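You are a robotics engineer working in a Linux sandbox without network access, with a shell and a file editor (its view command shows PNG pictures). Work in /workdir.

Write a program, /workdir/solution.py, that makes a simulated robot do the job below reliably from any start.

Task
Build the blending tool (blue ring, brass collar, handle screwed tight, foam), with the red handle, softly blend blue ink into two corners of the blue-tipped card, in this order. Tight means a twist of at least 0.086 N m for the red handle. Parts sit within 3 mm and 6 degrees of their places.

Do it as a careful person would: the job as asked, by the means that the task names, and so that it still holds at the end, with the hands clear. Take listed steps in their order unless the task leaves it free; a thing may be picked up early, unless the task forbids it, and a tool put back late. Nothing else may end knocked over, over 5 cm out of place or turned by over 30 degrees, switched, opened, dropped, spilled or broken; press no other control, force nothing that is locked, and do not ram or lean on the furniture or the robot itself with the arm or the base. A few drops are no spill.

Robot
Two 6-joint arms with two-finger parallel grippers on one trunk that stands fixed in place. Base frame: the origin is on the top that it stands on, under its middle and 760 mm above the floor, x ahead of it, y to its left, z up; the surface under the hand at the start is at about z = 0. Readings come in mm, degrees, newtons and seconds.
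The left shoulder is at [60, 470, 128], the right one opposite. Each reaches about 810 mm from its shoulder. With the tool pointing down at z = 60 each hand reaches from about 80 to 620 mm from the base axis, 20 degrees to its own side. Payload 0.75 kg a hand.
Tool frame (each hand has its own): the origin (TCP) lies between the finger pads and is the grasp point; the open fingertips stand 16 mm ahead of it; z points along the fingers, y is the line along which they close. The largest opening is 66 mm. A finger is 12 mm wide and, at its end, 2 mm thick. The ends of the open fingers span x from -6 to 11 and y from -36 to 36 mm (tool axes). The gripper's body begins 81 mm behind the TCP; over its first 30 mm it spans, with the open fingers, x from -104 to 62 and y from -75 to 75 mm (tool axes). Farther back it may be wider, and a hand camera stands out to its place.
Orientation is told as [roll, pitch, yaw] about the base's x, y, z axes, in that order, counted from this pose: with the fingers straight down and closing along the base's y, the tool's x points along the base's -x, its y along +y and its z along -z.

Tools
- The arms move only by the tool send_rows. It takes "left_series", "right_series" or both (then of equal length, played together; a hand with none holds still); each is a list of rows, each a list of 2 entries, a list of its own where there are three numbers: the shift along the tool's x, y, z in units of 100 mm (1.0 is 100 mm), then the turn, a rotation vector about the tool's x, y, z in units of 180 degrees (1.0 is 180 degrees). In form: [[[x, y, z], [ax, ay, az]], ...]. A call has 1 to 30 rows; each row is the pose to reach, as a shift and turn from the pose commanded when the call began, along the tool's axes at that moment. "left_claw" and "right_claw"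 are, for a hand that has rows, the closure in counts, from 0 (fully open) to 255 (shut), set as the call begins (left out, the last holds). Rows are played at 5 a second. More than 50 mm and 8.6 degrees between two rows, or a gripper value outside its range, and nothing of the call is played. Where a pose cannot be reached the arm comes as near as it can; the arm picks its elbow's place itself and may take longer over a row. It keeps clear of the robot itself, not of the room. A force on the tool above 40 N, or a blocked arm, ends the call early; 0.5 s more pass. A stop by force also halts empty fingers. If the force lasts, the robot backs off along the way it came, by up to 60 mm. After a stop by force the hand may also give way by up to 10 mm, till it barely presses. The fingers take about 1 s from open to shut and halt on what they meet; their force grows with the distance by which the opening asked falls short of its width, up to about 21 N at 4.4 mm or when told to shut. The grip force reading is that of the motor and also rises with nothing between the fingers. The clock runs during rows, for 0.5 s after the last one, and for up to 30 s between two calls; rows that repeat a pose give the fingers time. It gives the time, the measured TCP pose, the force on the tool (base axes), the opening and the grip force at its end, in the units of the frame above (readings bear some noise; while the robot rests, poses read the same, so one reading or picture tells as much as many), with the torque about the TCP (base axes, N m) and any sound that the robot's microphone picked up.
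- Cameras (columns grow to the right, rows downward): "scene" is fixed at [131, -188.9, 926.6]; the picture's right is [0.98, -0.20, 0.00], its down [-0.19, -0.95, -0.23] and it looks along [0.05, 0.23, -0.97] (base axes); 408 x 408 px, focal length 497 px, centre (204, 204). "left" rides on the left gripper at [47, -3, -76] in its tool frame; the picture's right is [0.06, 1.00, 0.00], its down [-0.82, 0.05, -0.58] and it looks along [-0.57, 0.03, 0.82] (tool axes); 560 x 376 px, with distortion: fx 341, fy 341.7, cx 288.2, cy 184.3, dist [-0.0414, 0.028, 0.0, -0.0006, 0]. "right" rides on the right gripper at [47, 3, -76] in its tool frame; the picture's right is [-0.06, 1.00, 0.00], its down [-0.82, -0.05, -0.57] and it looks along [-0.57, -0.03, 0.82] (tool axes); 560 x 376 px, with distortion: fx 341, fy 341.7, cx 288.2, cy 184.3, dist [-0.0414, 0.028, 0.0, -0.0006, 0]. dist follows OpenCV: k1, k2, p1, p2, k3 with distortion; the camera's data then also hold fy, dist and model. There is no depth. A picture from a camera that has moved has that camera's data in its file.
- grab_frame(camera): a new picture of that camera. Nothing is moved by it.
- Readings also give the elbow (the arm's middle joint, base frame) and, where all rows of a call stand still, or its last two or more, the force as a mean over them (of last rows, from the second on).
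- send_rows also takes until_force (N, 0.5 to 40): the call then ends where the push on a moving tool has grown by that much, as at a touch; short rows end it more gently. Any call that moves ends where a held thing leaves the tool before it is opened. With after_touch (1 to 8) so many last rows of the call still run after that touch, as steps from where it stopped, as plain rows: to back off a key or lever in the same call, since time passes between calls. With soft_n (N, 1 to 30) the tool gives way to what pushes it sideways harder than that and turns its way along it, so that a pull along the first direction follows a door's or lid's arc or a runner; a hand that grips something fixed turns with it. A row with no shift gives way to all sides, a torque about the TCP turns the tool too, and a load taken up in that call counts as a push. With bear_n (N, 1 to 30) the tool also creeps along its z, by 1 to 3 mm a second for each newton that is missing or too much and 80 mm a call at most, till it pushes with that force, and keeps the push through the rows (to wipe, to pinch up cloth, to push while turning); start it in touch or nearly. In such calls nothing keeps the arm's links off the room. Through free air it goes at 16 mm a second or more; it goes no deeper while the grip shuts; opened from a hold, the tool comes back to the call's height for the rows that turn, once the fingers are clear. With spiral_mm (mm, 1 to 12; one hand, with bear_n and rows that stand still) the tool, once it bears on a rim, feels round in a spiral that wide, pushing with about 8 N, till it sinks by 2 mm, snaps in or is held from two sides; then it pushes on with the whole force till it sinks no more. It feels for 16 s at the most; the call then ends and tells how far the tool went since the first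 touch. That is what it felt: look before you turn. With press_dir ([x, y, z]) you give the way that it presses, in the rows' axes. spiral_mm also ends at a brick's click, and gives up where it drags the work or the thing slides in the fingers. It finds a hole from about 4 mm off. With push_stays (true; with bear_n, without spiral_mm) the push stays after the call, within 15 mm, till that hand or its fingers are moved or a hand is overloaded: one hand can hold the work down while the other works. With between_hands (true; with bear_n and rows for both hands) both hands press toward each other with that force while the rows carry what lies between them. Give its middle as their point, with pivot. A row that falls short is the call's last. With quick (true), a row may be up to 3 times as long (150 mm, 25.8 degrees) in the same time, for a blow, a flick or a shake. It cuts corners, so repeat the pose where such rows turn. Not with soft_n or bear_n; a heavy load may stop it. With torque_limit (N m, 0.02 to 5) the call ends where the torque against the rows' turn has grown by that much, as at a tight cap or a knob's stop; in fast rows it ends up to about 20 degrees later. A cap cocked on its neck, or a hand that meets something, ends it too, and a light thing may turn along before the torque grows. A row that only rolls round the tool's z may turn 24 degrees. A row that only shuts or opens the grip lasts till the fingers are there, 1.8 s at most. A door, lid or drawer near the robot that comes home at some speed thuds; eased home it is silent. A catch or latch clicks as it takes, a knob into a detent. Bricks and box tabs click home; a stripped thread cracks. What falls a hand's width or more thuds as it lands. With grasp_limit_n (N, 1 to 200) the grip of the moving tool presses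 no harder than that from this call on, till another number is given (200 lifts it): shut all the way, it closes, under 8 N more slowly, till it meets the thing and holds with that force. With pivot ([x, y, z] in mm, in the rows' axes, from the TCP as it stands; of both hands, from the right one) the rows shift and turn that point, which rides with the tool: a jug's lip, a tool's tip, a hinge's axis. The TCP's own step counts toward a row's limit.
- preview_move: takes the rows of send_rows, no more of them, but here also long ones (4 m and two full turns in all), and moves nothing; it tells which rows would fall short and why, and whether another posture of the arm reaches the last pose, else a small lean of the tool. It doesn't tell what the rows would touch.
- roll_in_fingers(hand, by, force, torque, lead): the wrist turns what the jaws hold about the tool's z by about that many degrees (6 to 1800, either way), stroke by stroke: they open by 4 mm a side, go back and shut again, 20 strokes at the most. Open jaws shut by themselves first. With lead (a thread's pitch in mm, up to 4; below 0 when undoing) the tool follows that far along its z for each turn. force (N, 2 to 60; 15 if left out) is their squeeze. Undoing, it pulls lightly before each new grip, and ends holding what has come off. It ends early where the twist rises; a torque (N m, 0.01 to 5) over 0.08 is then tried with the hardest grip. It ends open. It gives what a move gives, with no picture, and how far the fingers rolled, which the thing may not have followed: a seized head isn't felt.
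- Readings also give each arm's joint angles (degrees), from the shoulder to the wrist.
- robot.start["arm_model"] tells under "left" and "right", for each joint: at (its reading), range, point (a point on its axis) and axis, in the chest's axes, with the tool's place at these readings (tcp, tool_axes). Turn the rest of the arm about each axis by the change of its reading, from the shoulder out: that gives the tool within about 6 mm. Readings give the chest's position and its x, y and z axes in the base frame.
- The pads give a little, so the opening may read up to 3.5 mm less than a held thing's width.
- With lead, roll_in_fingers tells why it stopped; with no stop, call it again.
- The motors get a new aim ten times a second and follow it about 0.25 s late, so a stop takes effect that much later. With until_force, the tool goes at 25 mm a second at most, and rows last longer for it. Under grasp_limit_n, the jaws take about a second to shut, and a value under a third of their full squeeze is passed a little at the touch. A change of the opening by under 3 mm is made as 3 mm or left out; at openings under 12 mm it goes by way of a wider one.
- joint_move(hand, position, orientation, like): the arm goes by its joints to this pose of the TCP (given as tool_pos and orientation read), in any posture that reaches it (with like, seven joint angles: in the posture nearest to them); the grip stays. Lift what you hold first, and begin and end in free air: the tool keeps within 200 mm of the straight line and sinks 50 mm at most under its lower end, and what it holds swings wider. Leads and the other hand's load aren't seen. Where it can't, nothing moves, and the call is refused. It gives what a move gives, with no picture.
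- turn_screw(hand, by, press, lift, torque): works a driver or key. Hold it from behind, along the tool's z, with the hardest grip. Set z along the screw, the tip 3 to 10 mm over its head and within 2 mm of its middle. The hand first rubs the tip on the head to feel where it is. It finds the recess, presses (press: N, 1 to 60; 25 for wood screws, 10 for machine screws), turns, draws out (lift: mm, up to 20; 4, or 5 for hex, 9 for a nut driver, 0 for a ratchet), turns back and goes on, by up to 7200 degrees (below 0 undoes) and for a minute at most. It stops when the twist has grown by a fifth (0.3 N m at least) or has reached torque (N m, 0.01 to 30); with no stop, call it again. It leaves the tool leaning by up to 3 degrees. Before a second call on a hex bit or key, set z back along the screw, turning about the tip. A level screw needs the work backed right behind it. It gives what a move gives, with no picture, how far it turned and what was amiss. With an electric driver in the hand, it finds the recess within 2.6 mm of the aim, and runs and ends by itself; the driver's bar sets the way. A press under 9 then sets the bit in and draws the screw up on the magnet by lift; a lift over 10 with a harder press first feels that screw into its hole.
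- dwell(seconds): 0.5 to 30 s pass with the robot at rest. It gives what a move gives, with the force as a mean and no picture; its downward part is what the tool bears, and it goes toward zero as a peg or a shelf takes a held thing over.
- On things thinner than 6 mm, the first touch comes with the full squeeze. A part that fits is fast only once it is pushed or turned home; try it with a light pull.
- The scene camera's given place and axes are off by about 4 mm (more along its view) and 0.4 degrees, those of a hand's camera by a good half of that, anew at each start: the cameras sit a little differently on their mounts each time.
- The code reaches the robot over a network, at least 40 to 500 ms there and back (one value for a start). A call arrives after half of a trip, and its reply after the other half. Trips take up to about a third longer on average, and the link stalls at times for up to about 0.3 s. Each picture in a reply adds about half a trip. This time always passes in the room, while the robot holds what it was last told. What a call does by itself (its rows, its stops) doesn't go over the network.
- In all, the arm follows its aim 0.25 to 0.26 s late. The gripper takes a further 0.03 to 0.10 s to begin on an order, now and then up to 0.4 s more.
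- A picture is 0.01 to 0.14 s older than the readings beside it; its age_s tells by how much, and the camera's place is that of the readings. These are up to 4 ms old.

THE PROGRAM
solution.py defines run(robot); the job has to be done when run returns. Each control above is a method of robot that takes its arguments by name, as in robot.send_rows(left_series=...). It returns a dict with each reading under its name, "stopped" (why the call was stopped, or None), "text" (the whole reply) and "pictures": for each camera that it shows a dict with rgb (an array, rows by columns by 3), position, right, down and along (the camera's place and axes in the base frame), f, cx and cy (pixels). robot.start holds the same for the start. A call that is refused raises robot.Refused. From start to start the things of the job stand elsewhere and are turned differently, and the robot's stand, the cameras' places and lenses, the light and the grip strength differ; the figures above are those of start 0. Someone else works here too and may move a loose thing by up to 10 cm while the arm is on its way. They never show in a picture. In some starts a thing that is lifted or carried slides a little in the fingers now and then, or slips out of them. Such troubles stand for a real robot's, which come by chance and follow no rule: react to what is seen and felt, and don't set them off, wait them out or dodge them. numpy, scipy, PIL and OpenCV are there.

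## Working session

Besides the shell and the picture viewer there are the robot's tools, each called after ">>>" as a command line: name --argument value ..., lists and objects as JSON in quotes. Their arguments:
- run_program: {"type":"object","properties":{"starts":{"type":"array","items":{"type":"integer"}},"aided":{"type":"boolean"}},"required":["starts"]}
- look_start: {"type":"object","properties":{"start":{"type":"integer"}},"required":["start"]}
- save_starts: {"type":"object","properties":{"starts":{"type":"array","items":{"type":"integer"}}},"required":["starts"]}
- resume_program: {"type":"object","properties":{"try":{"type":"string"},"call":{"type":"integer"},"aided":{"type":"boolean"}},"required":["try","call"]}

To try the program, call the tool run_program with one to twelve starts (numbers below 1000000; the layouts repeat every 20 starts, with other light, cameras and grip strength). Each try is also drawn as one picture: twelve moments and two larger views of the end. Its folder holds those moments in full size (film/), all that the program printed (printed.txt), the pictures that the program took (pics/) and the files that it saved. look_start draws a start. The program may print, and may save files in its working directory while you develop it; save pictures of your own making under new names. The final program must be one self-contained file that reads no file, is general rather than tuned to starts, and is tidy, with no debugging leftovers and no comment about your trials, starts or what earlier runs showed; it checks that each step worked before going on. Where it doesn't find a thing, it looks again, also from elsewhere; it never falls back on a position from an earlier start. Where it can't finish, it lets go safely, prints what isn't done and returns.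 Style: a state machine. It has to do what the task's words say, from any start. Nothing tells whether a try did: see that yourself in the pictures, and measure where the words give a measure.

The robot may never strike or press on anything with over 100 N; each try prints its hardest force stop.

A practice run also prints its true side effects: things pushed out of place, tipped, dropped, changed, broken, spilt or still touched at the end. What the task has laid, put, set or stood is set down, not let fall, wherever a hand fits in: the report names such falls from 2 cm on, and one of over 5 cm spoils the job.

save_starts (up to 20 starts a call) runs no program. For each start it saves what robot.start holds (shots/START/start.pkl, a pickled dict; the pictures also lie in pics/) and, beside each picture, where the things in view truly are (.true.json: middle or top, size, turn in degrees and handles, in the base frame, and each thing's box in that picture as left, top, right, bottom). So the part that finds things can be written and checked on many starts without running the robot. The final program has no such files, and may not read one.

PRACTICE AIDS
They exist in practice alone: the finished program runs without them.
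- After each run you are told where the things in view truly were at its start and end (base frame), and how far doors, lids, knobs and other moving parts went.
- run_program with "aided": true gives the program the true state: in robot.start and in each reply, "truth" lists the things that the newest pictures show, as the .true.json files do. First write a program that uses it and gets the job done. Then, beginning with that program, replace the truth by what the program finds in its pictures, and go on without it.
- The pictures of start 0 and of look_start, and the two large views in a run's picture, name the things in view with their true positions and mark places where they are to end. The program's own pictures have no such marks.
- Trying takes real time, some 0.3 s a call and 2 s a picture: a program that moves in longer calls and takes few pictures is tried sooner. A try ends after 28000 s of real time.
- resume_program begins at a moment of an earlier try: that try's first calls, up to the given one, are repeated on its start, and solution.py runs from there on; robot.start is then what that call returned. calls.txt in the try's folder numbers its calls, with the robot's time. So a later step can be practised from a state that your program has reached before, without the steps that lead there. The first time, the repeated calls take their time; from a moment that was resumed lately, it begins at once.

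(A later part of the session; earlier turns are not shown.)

```bash
cd /workdir; mkdir -p tmp; cat > tmp/mont.py <<'E'
import pickle,cv2,numpy as np
for g in range(5):
    ims=[]
    for s in range(g*4,g*4+4):
        d=pickle.load(open(f'shots/{s}/start.pkl','rb'))
        im=d['pictures']['scene']['rgb'][:,:,::-1]
        im=cv2.resize(im,None,fx=2,fy=2,interpolation=cv2.INTER_CUBIC)
        cv2.putText(im,str(s),(10,30),0,1,(0,255,255),2)
        ims.append(im)
    cv2.imwrite(f'tmp/m{g}.png',np.vstack([np.hstack(ims[:2]),np.hstack(ims[2:])]))
E
python3 tmp/mont.py
python3 - <<'E'
import json
for s in range(20):
    t=json.load(open(f'shots/{s}/pics/000_scene.true.json'))['things']
    print('---',s)
    for o in t:
        print('  ',o['name'],o['centre'],o.get('size'),o.get('yaw'),o.get('tilt'),'V' if 'box' in o else '', o.get('own_corners',''))
E
```

```text
--- 0
   wooden head [345.0, -118.0, 22.0] [31.0, 31.0, 43.0] -4.0 0 V 
   blue ring [258.0, -61.0, 4.0] [25.0, 24.0, 8.0] 131.0 0 V 
   brass collar [419.0, -17.0, 4.0] [19.0, 18.0, 8.0] -79.0 0 V 
   fresh foam disc [260.0, -131.0, 12.0] [32.0, 32.0, 6.0] -83.0 180 V 
   red handle [184.0, -60.0, 9.0] [19.0, 19.0, 56.0] 156.0 89 V 
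   white card with a blue corner [289.0, 177.0, 1.0] None None None V [[220.0, 231.0, 0.0], [219.0, 123.0, 0.0], [359.0, 122.0, 0.0], [359.0, 230.0, 0.0]]
   blue foam pad [342.0, 99.0, 19.0] [32.0, 32.0, 6.0] -84.0 81 V 
   blending tool for blue ink [303.0, 94.0, 13.0] [31.0, 31.0, 72.0] -84.0 99 V 
   black ink pad lid [504.0, 35.0, 12.0] [96.0, 69.0, 14.0] -106.0 0 V 
   black ink pad [504.0, 35.0, 8.0] [96.0, 69.0, 16.0] -106.0 0 V 
   teal ink pad lid [500.0, 160.0, 12.0] [96.0, 69.0, 14.0] -87.0 0  
   rubber stamp [505.0, -100.0, 12.0] [66.0, 32.0, 24.0] -76.0 0 V 
   teal ink pad [500.0, 160.0, 8.0] [96.0, 69.0, 16.0] -87.0 0  
   heat tool switch [355.0, -386.0, 55.0] None None None  
   blending parts board [238.0, -161.0, 9.0] [110.0, 110.0, 17.0] 97.0 0 V 
   craft heat tool [296.0, -385.0, 25.0] [60.0, 204.0, 53.0] -90.0 1 V 
--- 1
   wooden head [310.0, -150.0, 22.0] [31.0, 31.0, 43.0] 12.0 0 V 
   blue ring [353.0, -251.0, 4.0] [25.0, 24.0, 8.0] 106.0 0 V 
   brass collar [174.0, -262.0, 4.0] [19.0, 18.0, 8.0] -48.0 0 V 
   fresh foam disc [278.0, -224.0, 12.0] [32.0, 32.0, 6.0] -90.0 180 V 
   red handle [259.0, -299.0, 16.0] [19.0, 19.0, 56.0] -132.0 83 V 
   white card with a blue corner [289.0, 77.0, 1.0] None None None V [[220.0, 131.0, 0.0], [219.0, 23.0, 0.0], [359.0, 22.0, 0.0], [359.0, 130.0, 0.0]]
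   heat tool switch [355.0, -486.0, 55.0] None None None  
   craft heat tool [296.0, -485.0, 25.0] [60.0, 204.0, 53.0] -90.0 1 V 
   white gift tag blank [435.0, 430.0, 1.0] None None None  [[396.0, 461.0, 0.0], [390.0, 408.0, 0.0], [475.0, 399.0, 0.0], [480.0, 452.0, 0.0]]
   kraft gift tag blank [432.0, 520.0, 1.0] None None None  [[387.0, 543.0, 0.0], [392.0, 489.0, 0.0], [477.0, 497.0, 0.0], [472.0, 550.0, 0.0]]
   rubber roller [334.0, -370.0, 16.0] None None None V 
   ink roller [267.0, -370.0, 7.0] [62.0, 137.0, 18.0] -90.0 2 V 
   blank white card [275.0, 425.0, 1.0] None None None V [[203.0, 475.0, 0.0], [208.0, 367.0, 0.0], [348.0, 375.0, 0.0], [342.0, 483.0, 0.0]]
   cream card [270.0, 565.0, 1.0] None None None V [[202.0, 621.0, 0.0], [198.0, 513.0, 0.0], [338.0, 509.0, 0.0], [342.0, 616.0, 0.0]]
   scrap card with trial dabs [458.0, 630.0, 1.0] None None None  [[381.0, 674.0, 0.0], [396.0, 567.0, 0.0], [535.0, 586.0, 0.0], [520.0, 693.0, 0.0]]
   spare blending tool [585.0, 400.0, 36.0] [31.0, 31.0, 72.0] -90.0 0  
--- 2
   wooden head [182.0, -94.0, 22.0] [31.0, 31.0, 43.0] 87.0 0 V 
   blue ring [349.0, -103.0, 4.0] [25.0, 24.0, 8.0] -170.0 0 V 
   brass collar [218.0, -158.0, 13.0] [19.0, 18.0, 8.0] 41.0 0 V 
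   fresh foam disc [282.0, -180.0, 12.0] [32.0, 32.0, 6.0] -88.0 180 V 
   red handle [357.0, -198.0, 9.0] [19.0, 19.0, 56.0] 33.0 89 V 
   white card with a blue corner [289.0, 127.0, 1.0] None None None V [[220.0, 181.0, 0.0], [219.0, 73.0, 0.0], [359.0, 72.0, 0.0], [359.0, 180.0, 0.0]]
   heat tool switch [355.0, -436.0, 55.0] None None None  
   craft heat tool [296.0, -435.0, 25.0] [60.0, 204.0, 53.0] -90.0 1 V 
   rubber roller [334.0, -320.0, 16.0] None None None V 
   white gift tag blank [435.0, 480.0, 1.0] None None None  [[396.0, 511.0, 0.0], [390.0, 458.0, 0.0], [475.0, 449.0, 0.0], [480.0, 502.0, 0.0]]
   kraft gift tag blank [432.0, 570.0, 1.0] None None None  [[387.0, 593.0, 0.0], [392.0, 539.0, 0.0], [477.0, 547.0, 0.0], [472.0, 600.0, 0.0]]
   ink roller [267.0, -320.0, 7.0] [62.0, 137.0, 18.0] -90.0 2 V 
   blank white card [275.0, 475.0, 1.0] None None None V [[203.0, 525.0, 0.0], [208.0, 417.0, 0.0], [348.0, 425.0, 0.0], [342.0, 533.0, 0.0]]
   red ink pad lid [500.0, 355.0, 12.0] [96.0, 69.0, 14.0] -79.0 0  
   blue ink pad lid [298.0, 352.0, 7.0] [96.0, 69.0, 14.0] -70.0 0 V 
   red ink pad [500.0, 355.0, 8.0] [96.0, 69.0, 16.0] -79.0 0  
--- 3
   wooden head [349.0, -112.0, 22.0] [31.0, 31.0, 43.0] -103.0 0 V 
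   blue ring [306.0, -41.0, 4.0] [25.0, 24.0, 8.0] 34.0 0 V 
   brass collar [227.0, -127.0, 13.0] [19.0, 18.0, 8.0] -38.0 0 V 
   fresh foam disc [206.0, -47.0, 12.0] [32.0, 32.0, 6.0] -88.0 180 V 
   red handle [167.0, -198.0, 9.0] [19.0, 19.0, 56.0] -141.0 89 V 
   white card with a blue corner [289.0, 177.0, 1.0] None None None V [[220.0, 231.0, 0.0], [219.0, 123.0, 0.0], [359.0, 122.0, 0.0], [359.0, 230.0, 0.0]]
   heat tool switch [355.0, -386.0, 55.0] None None None V 
   rubber roller [335.0, -270.0, 16.0] None None None V 
   craft heat tool [296.0, -385.0, 25.0] [60.0, 204.0, 53.0] -90.0 1 V 
   ink roller [267.0, -270.0, 7.0] [62.0, 137.0, 18.0] -90.0 2 V 
   white gift tag blank [435.0, 530.0, 1.0] None None None  [[396.0, 561.0, 0.0], [390.0, 508.0, 0.0], [475.0, 499.0, 0.0], [480.0, 552.0, 0.0]]
   red ink pad lid [500.0, 405.0, 12.0] [96.0, 69.0, 14.0] -79.0 0  
   red ink pad [500.0, 405.0, 8.0] [96.0, 69.0, 16.0] -79.0 0  
   spare blending tool [585.0, 500.0, 36.0] [31.0, 31.0, 72.0] -90.0 0  
   kraft gift tag blank [432.0, 620.0, 1.0] None None None  [[387.0, 643.0, 0.0], [392.0, 589.0, 0.0], [477.0, 597.0, 0.0], [472.0, 650.0, 0.0]]
   blending tool for red ink [595.0, 410.0, 42.0] [31.0, 31.0, 72.0] -90.0 0  
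--- 4
   wooden head [300.0, -142.0, 22.0] [31.0, 31.0, 43.0] -148.0 0 V 
   blue ring [216.0, -159.0, 4.0] [25.0, 24.0, 8.0] 146.0 0 V 
   brass collar [356.0, -286.0, 4.0] [19.0, 18.0, 8.0] 115.0 0 V 
   fresh foam disc [287.0, -238.0, 12.0] [32.0, 32.0, 6.0] -91.0 180 V 
   red handle [184.0, -278.0, 9.0] [19.0, 19.0, 56.0] -176.0 89 V 
   white card with a blue corner [289.0, 77.0, 1.0] None None None V [[220.0, 131.0, 0.0], [219.0, 23.0, 0.0], [359.0, 22.0, 0.0], [359.0, 130.0, 0.0]]
   heat tool switch [355.0, -486.0, 55.0] None None None V 
   rubber roller [334.0, -370.0, 16.0] None None None V 
   white gift tag blank [435.0, 430.0, 1.0] None None None V [[396.0, 461.0, 0.0], [390.0, 408.0, 0.0], [475.0, 399.0, 0.0], [480.0, 452.0, 0.0]]
   craft heat tool [296.0, -485.0, 25.0] [60.0, 204.0, 53.0] -90.0 1 V 
   kraft gift tag blank [432.0, 520.0, 1.0] None None None V [[387.0, 543.0, 0.0], [392.0, 489.0, 0.0], [477.0, 497.0, 0.0], [472.0, 550.0, 0.0]]
   ink roller [267.0, -370.0, 7.0] [62.0, 137.0, 18.0] -90.0 2 V 
   blending parts board [260.0, -264.0, 9.0] [110.0, 110.0, 17.0] 89.0 0 V 
   blank white card [275.0, 425.0, 1.0] None None None V [[203.0, 475.0, 0.0], [208.0, 367.0, 0.0], [348.0, 375.0, 0.0], [342.0, 483.0, 0.0]]
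   cream card [270.0, 565.0, 1.0] None None None V [[202.0, 621.0, 0.0], [198.0, 513.0, 0.0], [338.0, 509.0, 0.0], [342.0, 616.0, 0.0]]
   flower stamp [505.0, -370.0, 12.0] [46.0, 46.0, 24.0] -80.0 0 V 
--- 5
   wooden head [239.0, -52.0, 22.0] [31.0, 31.0, 43.0] 94.0 0 V 
   blue ring [324.0, -68.0, 4.0] [25.0, 24.0, 8.0] -31.0 0 V 
   brass collar [330.0, -143.0, 4.0] [19.0, 18.0, 8.0] 45.0 0 V 
   fresh foam disc [220.0, -130.0, 12.0] [32.0, 32.0, 6.0] -96.0 180 V 
   red handle [181.0, -43.0, 9.0] [19.0, 19.0, 56.0] 164.0 89 V 
   white card with a blue corner [289.0, 177.0, 1.0] None None None V [[220.0, 231.0, 0.0], [219.0, 123.0, 0.0], [359.0, 122.0, 0.0], [359.0, 230.0, 0.0]]
   heat tool switch [355.0, -386.0, 55.0] None None None V 
   rubber roller [335.0, -270.0, 16.0] None None None V 
   blending tool for blue ink [303.0, 94.0, 13.0] [31.0, 31.0, 72.0] -84.0 99 V 
   blue foam pad [342.0, 99.0, 19.0] [32.0, 32.0, 6.0] -84.0 81 V 
   craft heat tool [296.0, -385.0, 25.0] [60.0, 204.0, 53.0] -90.0 1 V 
   ink roller [267.0, -270.0, 7.0] [62.0, 137.0, 18.0] -90.0 2 V 
   flower stamp [505.0, -270.0, 12.0] [46.0, 46.0, 24.0] -80.0 0 V 
   star stamp [505.0, -190.0, 12.0] [38.0, 38.0, 24.0] -117.0 0 V 
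   black ink pad lid [504.0, 35.0, 12.0] [96.0, 69.0, 14.0] -106.0 0  
   blending parts board [191.0, -153.0, 9.0] [110.0, 110.0, 17.0] 84.0 0 V 
--- 6
   wooden head [251.0, -59.0, 22.0] [31.0, 31.0, 43.0] 91.0 0 V 
   blue ring [189.0, -64.0, 4.0] [25.0, 24.0, 8.0] -79.0 0 V 
   brass collar [300.0, -62.0, 4.0] [19.0, 18.0, 8.0] 48.0 0 V 
   fresh foam disc [278.0, -124.0, 12.0] [32.0, 32.0, 6.0] -90.0 180 V 
   red handle [363.0, -155.0, 9.0] [19.0, 19.0, 56.0] 8.0 89 V 
   white card with a blue corner [289.0, 177.0, 1.0] None None None V [[220.0, 231.0, 0.0], [219.0, 123.0, 0.0], [359.0, 122.0, 0.0], [359.0, 230.0, 0.0]]
   blue foam pad [342.0, 99.0, 19.0] [32.0, 32.0, 6.0] -84.0 81  
   blending tool for blue ink [303.0, 94.0, 13.0] [31.0, 31.0, 72.0] -84.0 99 V 
   black ink pad lid [504.0, 35.0, 12.0] [96.0, 69.0, 14.0] -106.0 0 V 
   black ink pad [504.0, 35.0, 8.0] [96.0, 69.0, 16.0] -106.0 0  
   heat tool switch [355.0, -386.0, 55.0] None None None V 
   teal ink pad lid [500.0, 160.0, 12.0] [96.0, 69.0, 14.0] -87.0 0 V 
   teal ink pad [500.0, 160.0, 8.0] [96.0, 69.0, 16.0] -87.0 0  
   rubber stamp [505.0, -100.0, 12.0] [66.0, 32.0, 24.0] -76.0 0 V 
   rubber roller [335.0, -270.0, 16.0] None None None V 
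   blending parts board [252.0, -150.0, 9.0] [110.0, 110.0, 17.0] 90.0 0 V 
--- 7
   wooden head [290.0, -57.0, 22.0] [31.0, 31.0, 43.0] -168.0 0 V 
   blue ring [343.0, -40.0, 4.0] [25.0, 24.0, 8.0] -46.0 0 V 
   brass collar [334.0, -129.0, 4.0] [19.0, 18.0, 8.0] 114.0 0 V 
   fresh foam disc [263.0, -141.0, 12.0] [32.0, 32.0, 6.0] -92.0 180 V 
   red handle [214.0, -54.0, 9.0] [19.0, 19.0, 56.0] -21.0 89 V 
   white card with a blue corner [289.0, 177.0, 1.0] None None None V [[220.0, 231.0, 0.0], [219.0, 123.0, 0.0], [359.0, 122.0, 0.0], [359.0, 230.0, 0.0]]
   rubber roller [335.0, -270.0, 16.0] None None None V 
   heat tool switch [355.0, -386.0, 55.0] None None None V 
   ink roller [267.0, -270.0, 7.0] [62.0, 137.0, 18.0] -90.0 2 V 
   craft heat tool [296.0, -385.0, 25.0] [60.0, 204.0, 53.0] -90.0 1 V 
   blending parts board [236.0, -166.0, 9.0] [110.0, 110.0, 17.0] 88.0 0 V 
   blending tool for blue ink [303.0, 94.0, 13.0] [31.0, 31.0, 72.0] -84.0 99 V 
   blue foam pad [342.0, 99.0, 19.0] [32.0, 32.0, 6.0] -84.0 81  
   flower stamp [505.0, -270.0, 12.0] [46.0, 46.0, 24.0] -80.0 0 V 
   star stamp [505.0, -190.0, 12.0] [38.0, 38.0, 24.0] -117.0 0 V 
   rubber stamp [505.0, -100.0, 12.0] [66.0, 32.0, 24.0] -76.0 0 V 
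--- 8
   wooden head [311.0, -57.0, 22.0] [31.0, 31.0, 43.0] -36.0 0 V 
   blue ring [195.0, -124.0, 13.0] [25.0, 24.0, 8.0] 34.0 0 V 
   brass collar [344.0, -134.0, 4.0] [19.0, 18.0, 8.0] 50.0 0 V 
   fresh foam disc [274.0, -133.0, 12.0] [32.0, 32.0, 6.0] -84.0 180 V 
   red handle [135.0, -24.0, 9.0] [19.0, 19.0, 56.0] 91.0 89 V 
   white card with a blue corner [289.0, 177.0, 1.0] None None None V [[220.0, 231.0, 0.0], [219.0, 123.0, 0.0], [359.0, 122.0, 0.0], [359.0, 230.0, 0.0]]
   blending tool for blue ink [303.0, 94.0, 13.0] [31.0, 31.0, 72.0] -84.0 99 V 
   blue foam pad [342.0, 99.0, 19.0] [32.0, 32.0, 6.0] -84.0 81  
   heat tool switch [355.0, -386.0, 55.0] None None None V 
   rubber roller [335.0, -270.0, 16.0] None None None V 
   craft heat tool [296.0, -385.0, 25.0] [60.0, 204.0, 53.0] -90.0 1 V 
   ink roller [267.0, -270.0, 7.0] [62.0, 137.0, 18.0] -90.0 2 V 
   blending parts board [251.0, -162.0, 9.0] [110.0, 110.0, 17.0] 96.0 0 V 
   black ink pad lid [504.0, 35.0, 12.0] [96.0, 69.0, 14.0] -106.0 0 V 
   black ink pad [504.0, 35.0, 8.0] [96.0, 69.0, 16.0] -106.0 0  
   flower stamp [505.0, -270.0, 12.0] [46.0, 46.0, 24.0] -80.0 0 V 
--- 9
   wooden head [225.0, -42.0, 22.0] [31.0, 31.0, 43.0] 89.0 0 V 
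   blue ring [352.0, -75.0, 4.0] [25.0, 24.0, 8.0] 96.0 0 V 
   brass collar [179.0, -181.0, 4.0] [19.0, 18.0, 8.0] -83.0 0 V 
   fresh foam disc [297.0, -134.0, 12.0] [32.0, 32.0, 6.0] -91.0 180 V 
   red handle [284.0, -51.0, 9.0] [19.0, 19.0, 56.0] 27.0 89 V 
   white card with a blue corner [289.0, 177.0, 1.0] None None None V [[220.0, 231.0, 0.0], [219.0, 123.0, 0.0], [359.0, 122.0, 0.0], [359.0, 230.0, 0.0]]
   blending tool for blue ink [303.0, 94.0, 13.0] [31.0, 31.0, 72.0] -84.0 99 V 
   blue foam pad [342.0, 99.0, 19.0] [32.0, 32.0, 6.0] -84.0 81 V 
   rubber roller [335.0, -270.0, 16.0] None None None V 
   heat tool switch [355.0, -386.0, 55.0] None None None V 
   ink roller [267.0, -270.0, 7.0] [62.0, 137.0, 18.0] -90.0 2 V 
   craft heat tool [296.0, -385.0, 25.0] [60.0, 204.0, 53.0] -90.0 1 V 
   blending parts board [270.0, -159.0, 9.0] [110.0, 110.0, 17.0] 89.0 0 V 
   flower stamp [505.0, -270.0, 12.0] [46.0, 46.0, 24.0] -80.0 0 V 
   black ink pad lid [504.0, 35.0, 12.0] [96.0, 69.0, 14.0] -106.0 0 V 
   star stamp [505.0, -190.0, 12.0] [38.0, 38.0, 24.0] -117.0 0 V 
--- 10
   wooden head [346.0, -194.0, 22.0] [31.0, 31.0, 43.0] -132.0 0 V 
   blue ring [327.0, -52.0, 4.0] [25.0, 24.0, 8.0] 10.0 0 V 
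   brass collar [183.0, -63.0, 4.0] [19.0, 18.0, 8.0] 97.0 0 V 
   fresh foam disc [278.0, -124.0, 12.0] [32.0, 32.0, 6.0] -90.0 180 V 
   red handle [327.0, -125.0, 14.0] [19.0, 19.0, 56.0] 55.0 78 V 
   white card with a blue corner [289.0, 177.0, 1.0] None None None V [[220.0, 231.0, 0.0], [219.0, 123.0, 0.0], [359.0, 122.0, 0.0], [359.0, 230.0, 0.0]]
   heat tool switch [355.0, -386.0, 55.0] None None None V 
   craft heat tool [296.0, -385.0, 25.0] [60.0, 204.0, 53.0] -90.0 1 V 
   rubber roller [335.0, -270.0, 16.0] None None None V 
   white gift tag blank [435.0, 530.0, 1.0] None None None  [[396.0, 561.0, 0.0], [390.0, 508.0, 0.0], [475.0, 499.0, 0.0], [480.0, 552.0, 0.0]]
   red ink pad lid [500.0, 405.0, 12.0] [96.0, 69.0, 14.0] -79.0 0  
   embosser lever [267.0, -590.0, 115.0] None None None V 
   red ink pad [500.0, 405.0, 8.0] [96.0, 69.0, 16.0] -79.0 0  
   ink roller [267.0, -270.0, 7.0] [62.0, 137.0, 18.0] -90.0 2 V 
   kraft gift tag blank [432.0, 620.0, 1.0] None None None  [[387.0, 643.0, 0.0], [392.0, 589.0, 0.0], [477.0, 597.0, 0.0], [472.0, 650.0, 0.0]]
   spare blending tool [585.0, 500.0, 36.0] [31.0, 31.0, 72.0] -90.0 0  
--- 11
   wooden head [367.0, -35.0, 22.0] [31.0, 31.0, 43.0] -168.0 0 V 
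   blue ring [195.0, -126.0, 10.0] [25.0, 24.0, 8.0] -139.0 33 V 
   brass collar [267.0, -160.0, 9.0] [19.0, 18.0, 8.0] 155.0 36 V 
   fresh foam disc [282.0, -72.0, 12.0] [32.0, 32.0, 6.0] -90.0 180 V 
   red handle [281.0, 11.0, 9.0] [19.0, 19.0, 56.0] 125.0 89 V 
   white card with a blue corner [289.0, 227.0, 1.0] None None None V [[220.0, 281.0, 0.0], [219.0, 173.0, 0.0], [359.0, 172.0, 0.0], [359.0, 280.0, 0.0]]
   blue foam pad [342.0, 149.0, 19.0] [32.0, 32.0, 6.0] -84.0 81 V 
   blending tool for blue ink [303.0, 144.0, 13.0] [31.0, 31.0, 72.0] -84.0 99 V 
   rubber roller [335.0, -220.0, 16.0] None None None V 
   ink roller [267.0, -220.0, 7.0] [62.0, 137.0, 18.0] -90.0 2 V 
   heat tool switch [355.0, -336.0, 55.0] None None None V 
   black ink pad lid [504.0, 85.0, 12.0] [96.0, 69.0, 14.0] -106.0 0  
   black ink pad [504.0, 85.0, 8.0] [96.0, 69.0, 16.0] -106.0 0  
   blending parts board [256.0, -98.0, 9.0] [110.0, 110.0, 17.0] 90.0 0 V 
   craft heat tool [296.0, -335.0, 25.0] [60.0, 204.0, 53.0] -90.0 1 V 
   teal ink pad lid [500.0, 210.0, 12.0] [96.0, 69.0, 14.0] -87.0 0  
--- 12
   wooden head [193.0, -101.0, 22.0] [31.0, 31.0, 43.0] -11.0 0 V 
   blue ring [173.0, -162.0, 4.0] [25.0, 24.0, 8.0] -86.0 0 V 
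   brass collar [349.0, -220.0, 4.0] [19.0, 18.0, 8.0] -150.0 0 V 
   fresh foam disc [278.0, -174.0, 12.0] [32.0, 32.0, 6.0] -90.0 180 V 
   red handle [297.0, -99.0, 9.0] [19.0, 19.0, 56.0] -62.0 89 V 
   white card with a blue corner [289.0, 127.0, 1.0] None None None V [[220.0, 181.0, 0.0], [219.0, 73.0, 0.0], [359.0, 72.0, 0.0], [359.0, 180.0, 0.0]]
   heat tool switch [355.0, -436.0, 55.0] None None None  
   craft heat tool [296.0, -435.0, 25.0] [60.0, 204.0, 53.0] -90.0 1 V 
   embosser lever [268.0, -640.0, 115.0] None None None  
   white gift tag blank [435.0, 480.0, 1.0] None None None V [[396.0, 511.0, 0.0], [390.0, 458.0, 0.0], [474.0, 449.0, 0.0], [480.0, 502.0, 0.0]]
   rubber roller [335.0, -320.0, 16.0] None None None V 
   kraft gift tag blank [432.0, 570.0, 1.0] None None None V [[387.0, 593.0, 0.0], [392.0, 539.0, 0.0], [477.0, 547.0, 0.0], [472.0, 601.0, 0.0]]
   blank white card [275.0, 475.0, 1.0] None None None V [[202.0, 525.0, 0.0], [208.0, 417.0, 0.0], [348.0, 425.0, 0.0], [342.0, 533.0, 0.0]]
   red ink pad lid [500.0, 355.0, 12.0] [96.0, 69.0, 14.0] -79.0 0 V 
   ink roller [267.0, -320.0, 7.0] [62.0, 137.0, 18.0] -90.0 2 V 
   blue ink pad lid [365.0, 326.0, 7.0] [96.0, 69.0, 14.0] -94.0 0 V 
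--- 13
   wooden head [258.0, 2.0, 22.0] [31.0, 31.0, 43.0] 91.0 0 V 
   blue ring [225.0, -130.0, 13.0] [25.0, 24.0, 8.0] 61.0 0 V 
   brass collar [305.0, 0.0, 4.0] [19.0, 18.0, 8.0] 25.0 0 V 
   fresh foam disc [218.0, -65.0, 12.0] [32.0, 32.0, 6.0] -84.0 180 V 
   red handle [288.0, -83.0, 9.0] [19.0, 19.0, 56.0] 3.0 89 V 
   white card with a blue corner [289.0, 227.0, 1.0] None None None V [[220.0, 281.0, 0.0], [219.0, 173.0, 0.0], [359.0, 172.0, 0.0], [359.0, 280.0, 0.0]]
   blue foam pad [342.0, 149.0, 19.0] [32.0, 32.0, 6.0] -84.0 81 V 
   blending tool for blue ink [303.0, 144.0, 13.0] [31.0, 31.0, 72.0] -84.0 99 V 
   ink roller [267.0, -220.0, 7.0] [62.0, 137.0, 18.0] -90.0 2 V 
   blending parts board [195.0, -93.0, 9.0] [110.0, 110.0, 17.0] 96.0 0 V 
   rubber roller [335.0, -220.0, 16.0] None None None V 
   black ink pad lid [504.0, 85.0, 12.0] [96.0, 69.0, 14.0] -106.0 0  
   black ink pad [504.0, 85.0, 8.0] [96.0, 69.0, 16.0] -106.0 0  
   craft heat tool [296.0, -335.0, 25.0] [60.0, 204.0, 53.0] -90.0 1 V 
   rubber stamp [505.0, -50.0, 12.0] [66.0, 32.0, 24.0] -76.0 0 V 
   teal ink pad lid [500.0, 210.0, 12.0] [96.0, 69.0, 14.0] -87.0 0  
--- 14
   wooden head [353.0, -184.0, 22.0] [31.0, 31.0, 43.0] 120.0 0 V 
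   blue ring [197.0, -152.0, 4.0] [25.0, 24.0, 8.0] -162.0 0 V 
   brass collar [288.0, -151.0, 4.0] [19.0, 18.0, 8.0] 136.0 0 V 
   fresh foam disc [278.0, -224.0, 12.0] [32.0, 32.0, 6.0] -90.0 180 V 
   red handle [367.0, -296.0, 9.0] [19.0, 19.0, 56.0] -113.0 89 V 
   white card with a blue corner [289.0, 77.0, 1.0] None None None V [[220.0, 131.0, 0.0], [219.0, 23.0, 0.0], [359.0, 22.0, 0.0], [359.0, 130.0, 0.0]]
   blending tool for blue ink [303.0, -6.0, 13.0] [31.0, 31.0, 72.0] -84.0 99 V 
   blue foam pad [342.0, -1.0, 19.0] [32.0, 32.0, 6.0] -84.0 81 V 
   black ink pad lid [504.0, -65.0, 12.0] [96.0, 69.0, 14.0] -106.0 0 V 
   teal ink pad lid [500.0, 60.0, 12.0] [96.0, 69.0, 14.0] -87.0 0  
   black ink pad [504.0, -65.0, 8.0] [96.0, 69.0, 16.0] -106.0 0 V 
   teal ink pad [500.0, 60.0, 8.0] [96.0, 69.0, 16.0] -87.0 0  
   blending parts board [252.0, -250.0, 9.0] [110.0, 110.0, 17.0] 90.0 0 V 
   rubber roller [335.0, -370.0, 16.0] None None None V 
   blue ink pad [252.0, 241.0, 8.0] [96.0, 69.0, 16.0] -63.0 0 V 
   ink roller [267.0, -370.0, 7.0] [62.0, 137.0, 18.0] -90.0 2 V 
--- 15
   wooden head [329.0, -57.0, 22.0] [31.0, 31.0, 43.0] -19.0 0 V 
   blue ring [170.0, -150.0, 11.0] [25.0, 24.0, 8.0] -133.0 40 V 
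   brass collar [332.0, -156.0, 4.0] [19.0, 18.0, 8.0] 90.0 0 V 
   fresh foam disc [226.0, -71.0, 12.0] [32.0, 32.0, 6.0] -64.0 180 V 
   red handle [349.0, -200.0, 9.0] [19.0, 19.0, 56.0] -86.0 89 V 
   white card with a blue corner [289.0, 177.0, 1.0] None None None V [[220.0, 231.0, 0.0], [219.0, 123.0, 0.0], [359.0, 122.0, 0.0], [359.0, 230.0, 0.0]]
   blue foam pad [342.0, 99.0, 19.0] [32.0, 32.0, 6.0] -84.0 81 V 
   blending tool for blue ink [303.0, 94.0, 13.0] [31.0, 31.0, 72.0] -84.0 99 V 
   black ink pad lid [504.0, 35.0, 12.0] [96.0, 69.0, 14.0] -106.0 0 V 
   black ink pad [504.0, 35.0, 8.0] [96.0, 69.0, 16.0] -106.0 0  
   heat tool switch [355.0, -386.0, 55.0] None None None V 
   teal ink pad lid [500.0, 160.0, 12.0] [96.0, 69.0, 14.0] -87.0 0 V 
   rubber roller [335.0, -270.0, 16.0] None None None V 
   teal ink pad [500.0, 160.0, 8.0] [96.0, 69.0, 16.0] -87.0 0  
   rubber stamp [505.0, -100.0, 12.0] [66.0, 32.0, 24.0] -76.0 0 V 
   blending parts board [214.0, -106.0, 9.0] [110.0, 110.0, 17.0] 116.0 0 V 
--- 16
   wooden head [176.0, -42.0, 22.0] [31.0, 31.0, 43.0] -136.0 0 V 
   blue ring [338.0, -121.0, 4.0] [25.0, 24.0, 8.0] -27.0 0 V 
   brass collar [240.0, -219.0, 9.0] [19.0, 18.0, 8.0] 7.0 90 V 
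   fresh foam disc [241.0, -128.0, 12.0] [32.0, 32.0, 6.0] -83.0 180 V 
   red handle [262.0, -66.0, 9.0] [19.0, 19.0, 56.0] -84.0 89 V 
   white card with a blue corner [289.0, 177.0, 1.0] None None None V [[220.0, 231.0, 0.0], [219.0, 123.0, 0.0], [359.0, 122.0, 0.0], [359.0, 230.0, 0.0]]
   blending tool for blue ink [303.0, 94.0, 13.0] [31.0, 31.0, 72.0] -84.0 99 V 
   blue foam pad [342.0, 99.0, 19.0] [32.0, 32.0, 6.0] -84.0 81 V 
   heat tool switch [355.0, -386.0, 55.0] None None None V 
   blending parts board [219.0, -157.0, 9.0] [110.0, 110.0, 17.0] 97.0 0 V 
   craft heat tool [296.0, -385.0, 25.0] [60.0, 204.0, 53.0] -90.0 1 V 
   black ink pad lid [504.0, 35.0, 12.0] [96.0, 69.0, 14.0] -106.0 0 V 
   black ink pad [504.0, 35.0, 8.0] [96.0, 69.0, 16.0] -106.0 0  
   rubber roller [335.0, -270.0, 16.0] None None None V 
   rubber stamp [505.0, -100.0, 12.0] [66.0, 32.0, 24.0] -76.0 0 V 
   embosser lever [267.0, -590.0, 115.0] None None None  
--- 17
   wooden head [235.0, -60.0, 22.0] [31.0, 31.0, 43.0] 86.0 0 V 
   blue ring [319.0, -74.0, 4.0] [25.0, 24.0, 8.0] 119.0 0 V 
   brass collar [294.0, -215.0, 9.0] [19.0, 18.0, 8.0] 98.0 90 V 
   fresh foam disc [258.0, -135.0, 12.0] [32.0, 32.0, 6.0] -91.0 180 V 
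   red handle [349.0, -167.0, 9.0] [19.0, 19.0, 56.0] 44.0 89 V 
   white card with a blue corner [289.0, 177.0, 1.0] None None None V [[220.0, 231.0, 0.0], [219.0, 123.0, 0.0], [359.0, 122.0, 0.0], [359.0, 230.0, 0.0]]
   blending tool for blue ink [303.0, 94.0, 13.0] [31.0, 31.0, 72.0] -84.0 99 V 
   blue foam pad [342.0, 99.0, 19.0] [32.0, 32.0, 6.0] -84.0 81  
   blending parts board [232.0, -160.0, 9.0] [110.0, 110.0, 17.0] 89.0 0 V 
   black ink pad lid [504.0, 35.0, 12.0] [96.0, 69.0, 14.0] -106.0 0 V 
   black ink pad [504.0, 35.0, 8.0] [96.0, 69.0, 16.0] -106.0 0  
   heat tool switch [355.0, -386.0, 55.0] None None None V 
   rubber stamp [505.0, -100.0, 12.0] [66.0, 32.0, 24.0] -76.0 0 V 
   teal ink pad lid [500.0, 160.0, 12.0] [96.0, 69.0, 14.0] -87.0 0 V 
   teal ink pad [500.0, 160.0, 8.0] [96.0, 69.0, 16.0] -87.0 0 V 
   craft heat tool [296.0, -385.0, 25.0] [60.0, 204.0, 53.0] -90.0 1 V 
--- 18
   wooden head [348.0, -161.0, 22.0] [31.0, 31.0, 43.0] 70.0 0 V 
   blue ring [272.0, -164.0, 13.0] [25.0, 24.0, 8.0] 176.0 0 V 
   brass collar [267.0, -214.0, 4.0] [19.0, 18.0, 8.0] 86.0 0 V 
   fresh foam disc [262.0, -93.0, 12.0] [32.0, 32.0, 6.0] -85.0 180 V 
   red handle [178.0, -138.0, 14.0] [19.0, 19.0, 56.0] 175.0 105 V 
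   white card with a blue corner [289.0, 177.0, 1.0] None None None V [[220.0, 231.0, 0.0], [219.0, 123.0, 0.0], [359.0, 122.0, 0.0], [359.0, 230.0, 0.0]]
   heat tool switch [355.0, -386.0, 55.0] None None None  
   craft heat tool [296.0, -385.0, 25.0] [60.0, 204.0, 53.0] -90.0 1 V 
   rubber roller [335.0, -270.0, 16.0] None None None V 
   white gift tag blank [435.0, 530.0, 1.0] None None None V [[396.0, 561.0, 0.0], [390.0, 508.0, 0.0], [475.0, 499.0, 0.0], [480.0, 552.0, 0.0]]
   ink roller [267.0, -270.0, 7.0] [62.0, 137.0, 18.0] -90.0 2 V 
   blue ink pad lid [399.0, 359.0, 7.0] [96.0, 69.0, 14.0] -96.0 0 V 
   red ink pad lid [500.0, 405.0, 12.0] [96.0, 69.0, 14.0] -79.0 0 V 
   red ink pad [500.0, 405.0, 8.0] [96.0, 69.0, 16.0] -79.0 0  
   embosser lever [267.0, -590.0, 115.0] None None None  
   blue ink pad [300.0, 369.0, 8.0] [96.0, 69.0, 16.0] -91.0 0 V 
--- 19
   wooden head [328.0, -64.0, 22.0] [31.0, 31.0, 43.0] -99.0 0 V 
   blue ring [355.0, -147.0, 4.0] [25.0, 24.0, 8.0] 1.0 0 V 
   brass collar [232.0, -64.0, 4.0] [19.0, 18.0, 8.0] -6.0 0 V 
   fresh foam disc [261.0, -129.0, 12.0] [32.0, 32.0, 6.0] -91.0 180 V 
   red handle [276.0, -43.0, 9.0] [19.0, 19.0, 56.0] -12.0 89 V 
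   white card with a blue corner [289.0, 177.0, 1.0] None None None V [[220.0, 231.0, 0.0], [219.0, 123.0, 0.0], [359.0, 122.0, 0.0], [359.0, 230.0, 0.0]]
   blending tool for blue ink [303.0, 94.0, 13.0] [31.0, 31.0, 72.0] -84.0 99 V 
   blue foam pad [342.0, 99.0, 19.0] [32.0, 32.0, 6.0] -84.0 81 V 
   rubber roller [335.0, -270.0, 16.0] None None None V 
   ink roller [267.0, -270.0, 7.0] [62.0, 137.0, 18.0] -90.0 2 V 
   blending parts board [234.0, -155.0, 9.0] [110.0, 110.0, 17.0] 89.0 0 V 
   heat tool switch [355.0, -386.0, 55.0] None None None  
   black ink pad lid [504.0, 35.0, 12.0] [96.0, 69.0, 14.0] -106.0 0 V 
   craft heat tool [296.0, -385.0, 25.0] [60.0, 204.0, 53.0] -90.0 1 V 
   black ink pad [504.0, 35.0, 8.0] [96.0, 69.0, 16.0] -106.0 0  
   teal ink pad lid [500.0, 160.0, 12.0] [96.0, 69.0, 14.0] -87.0 0  
```

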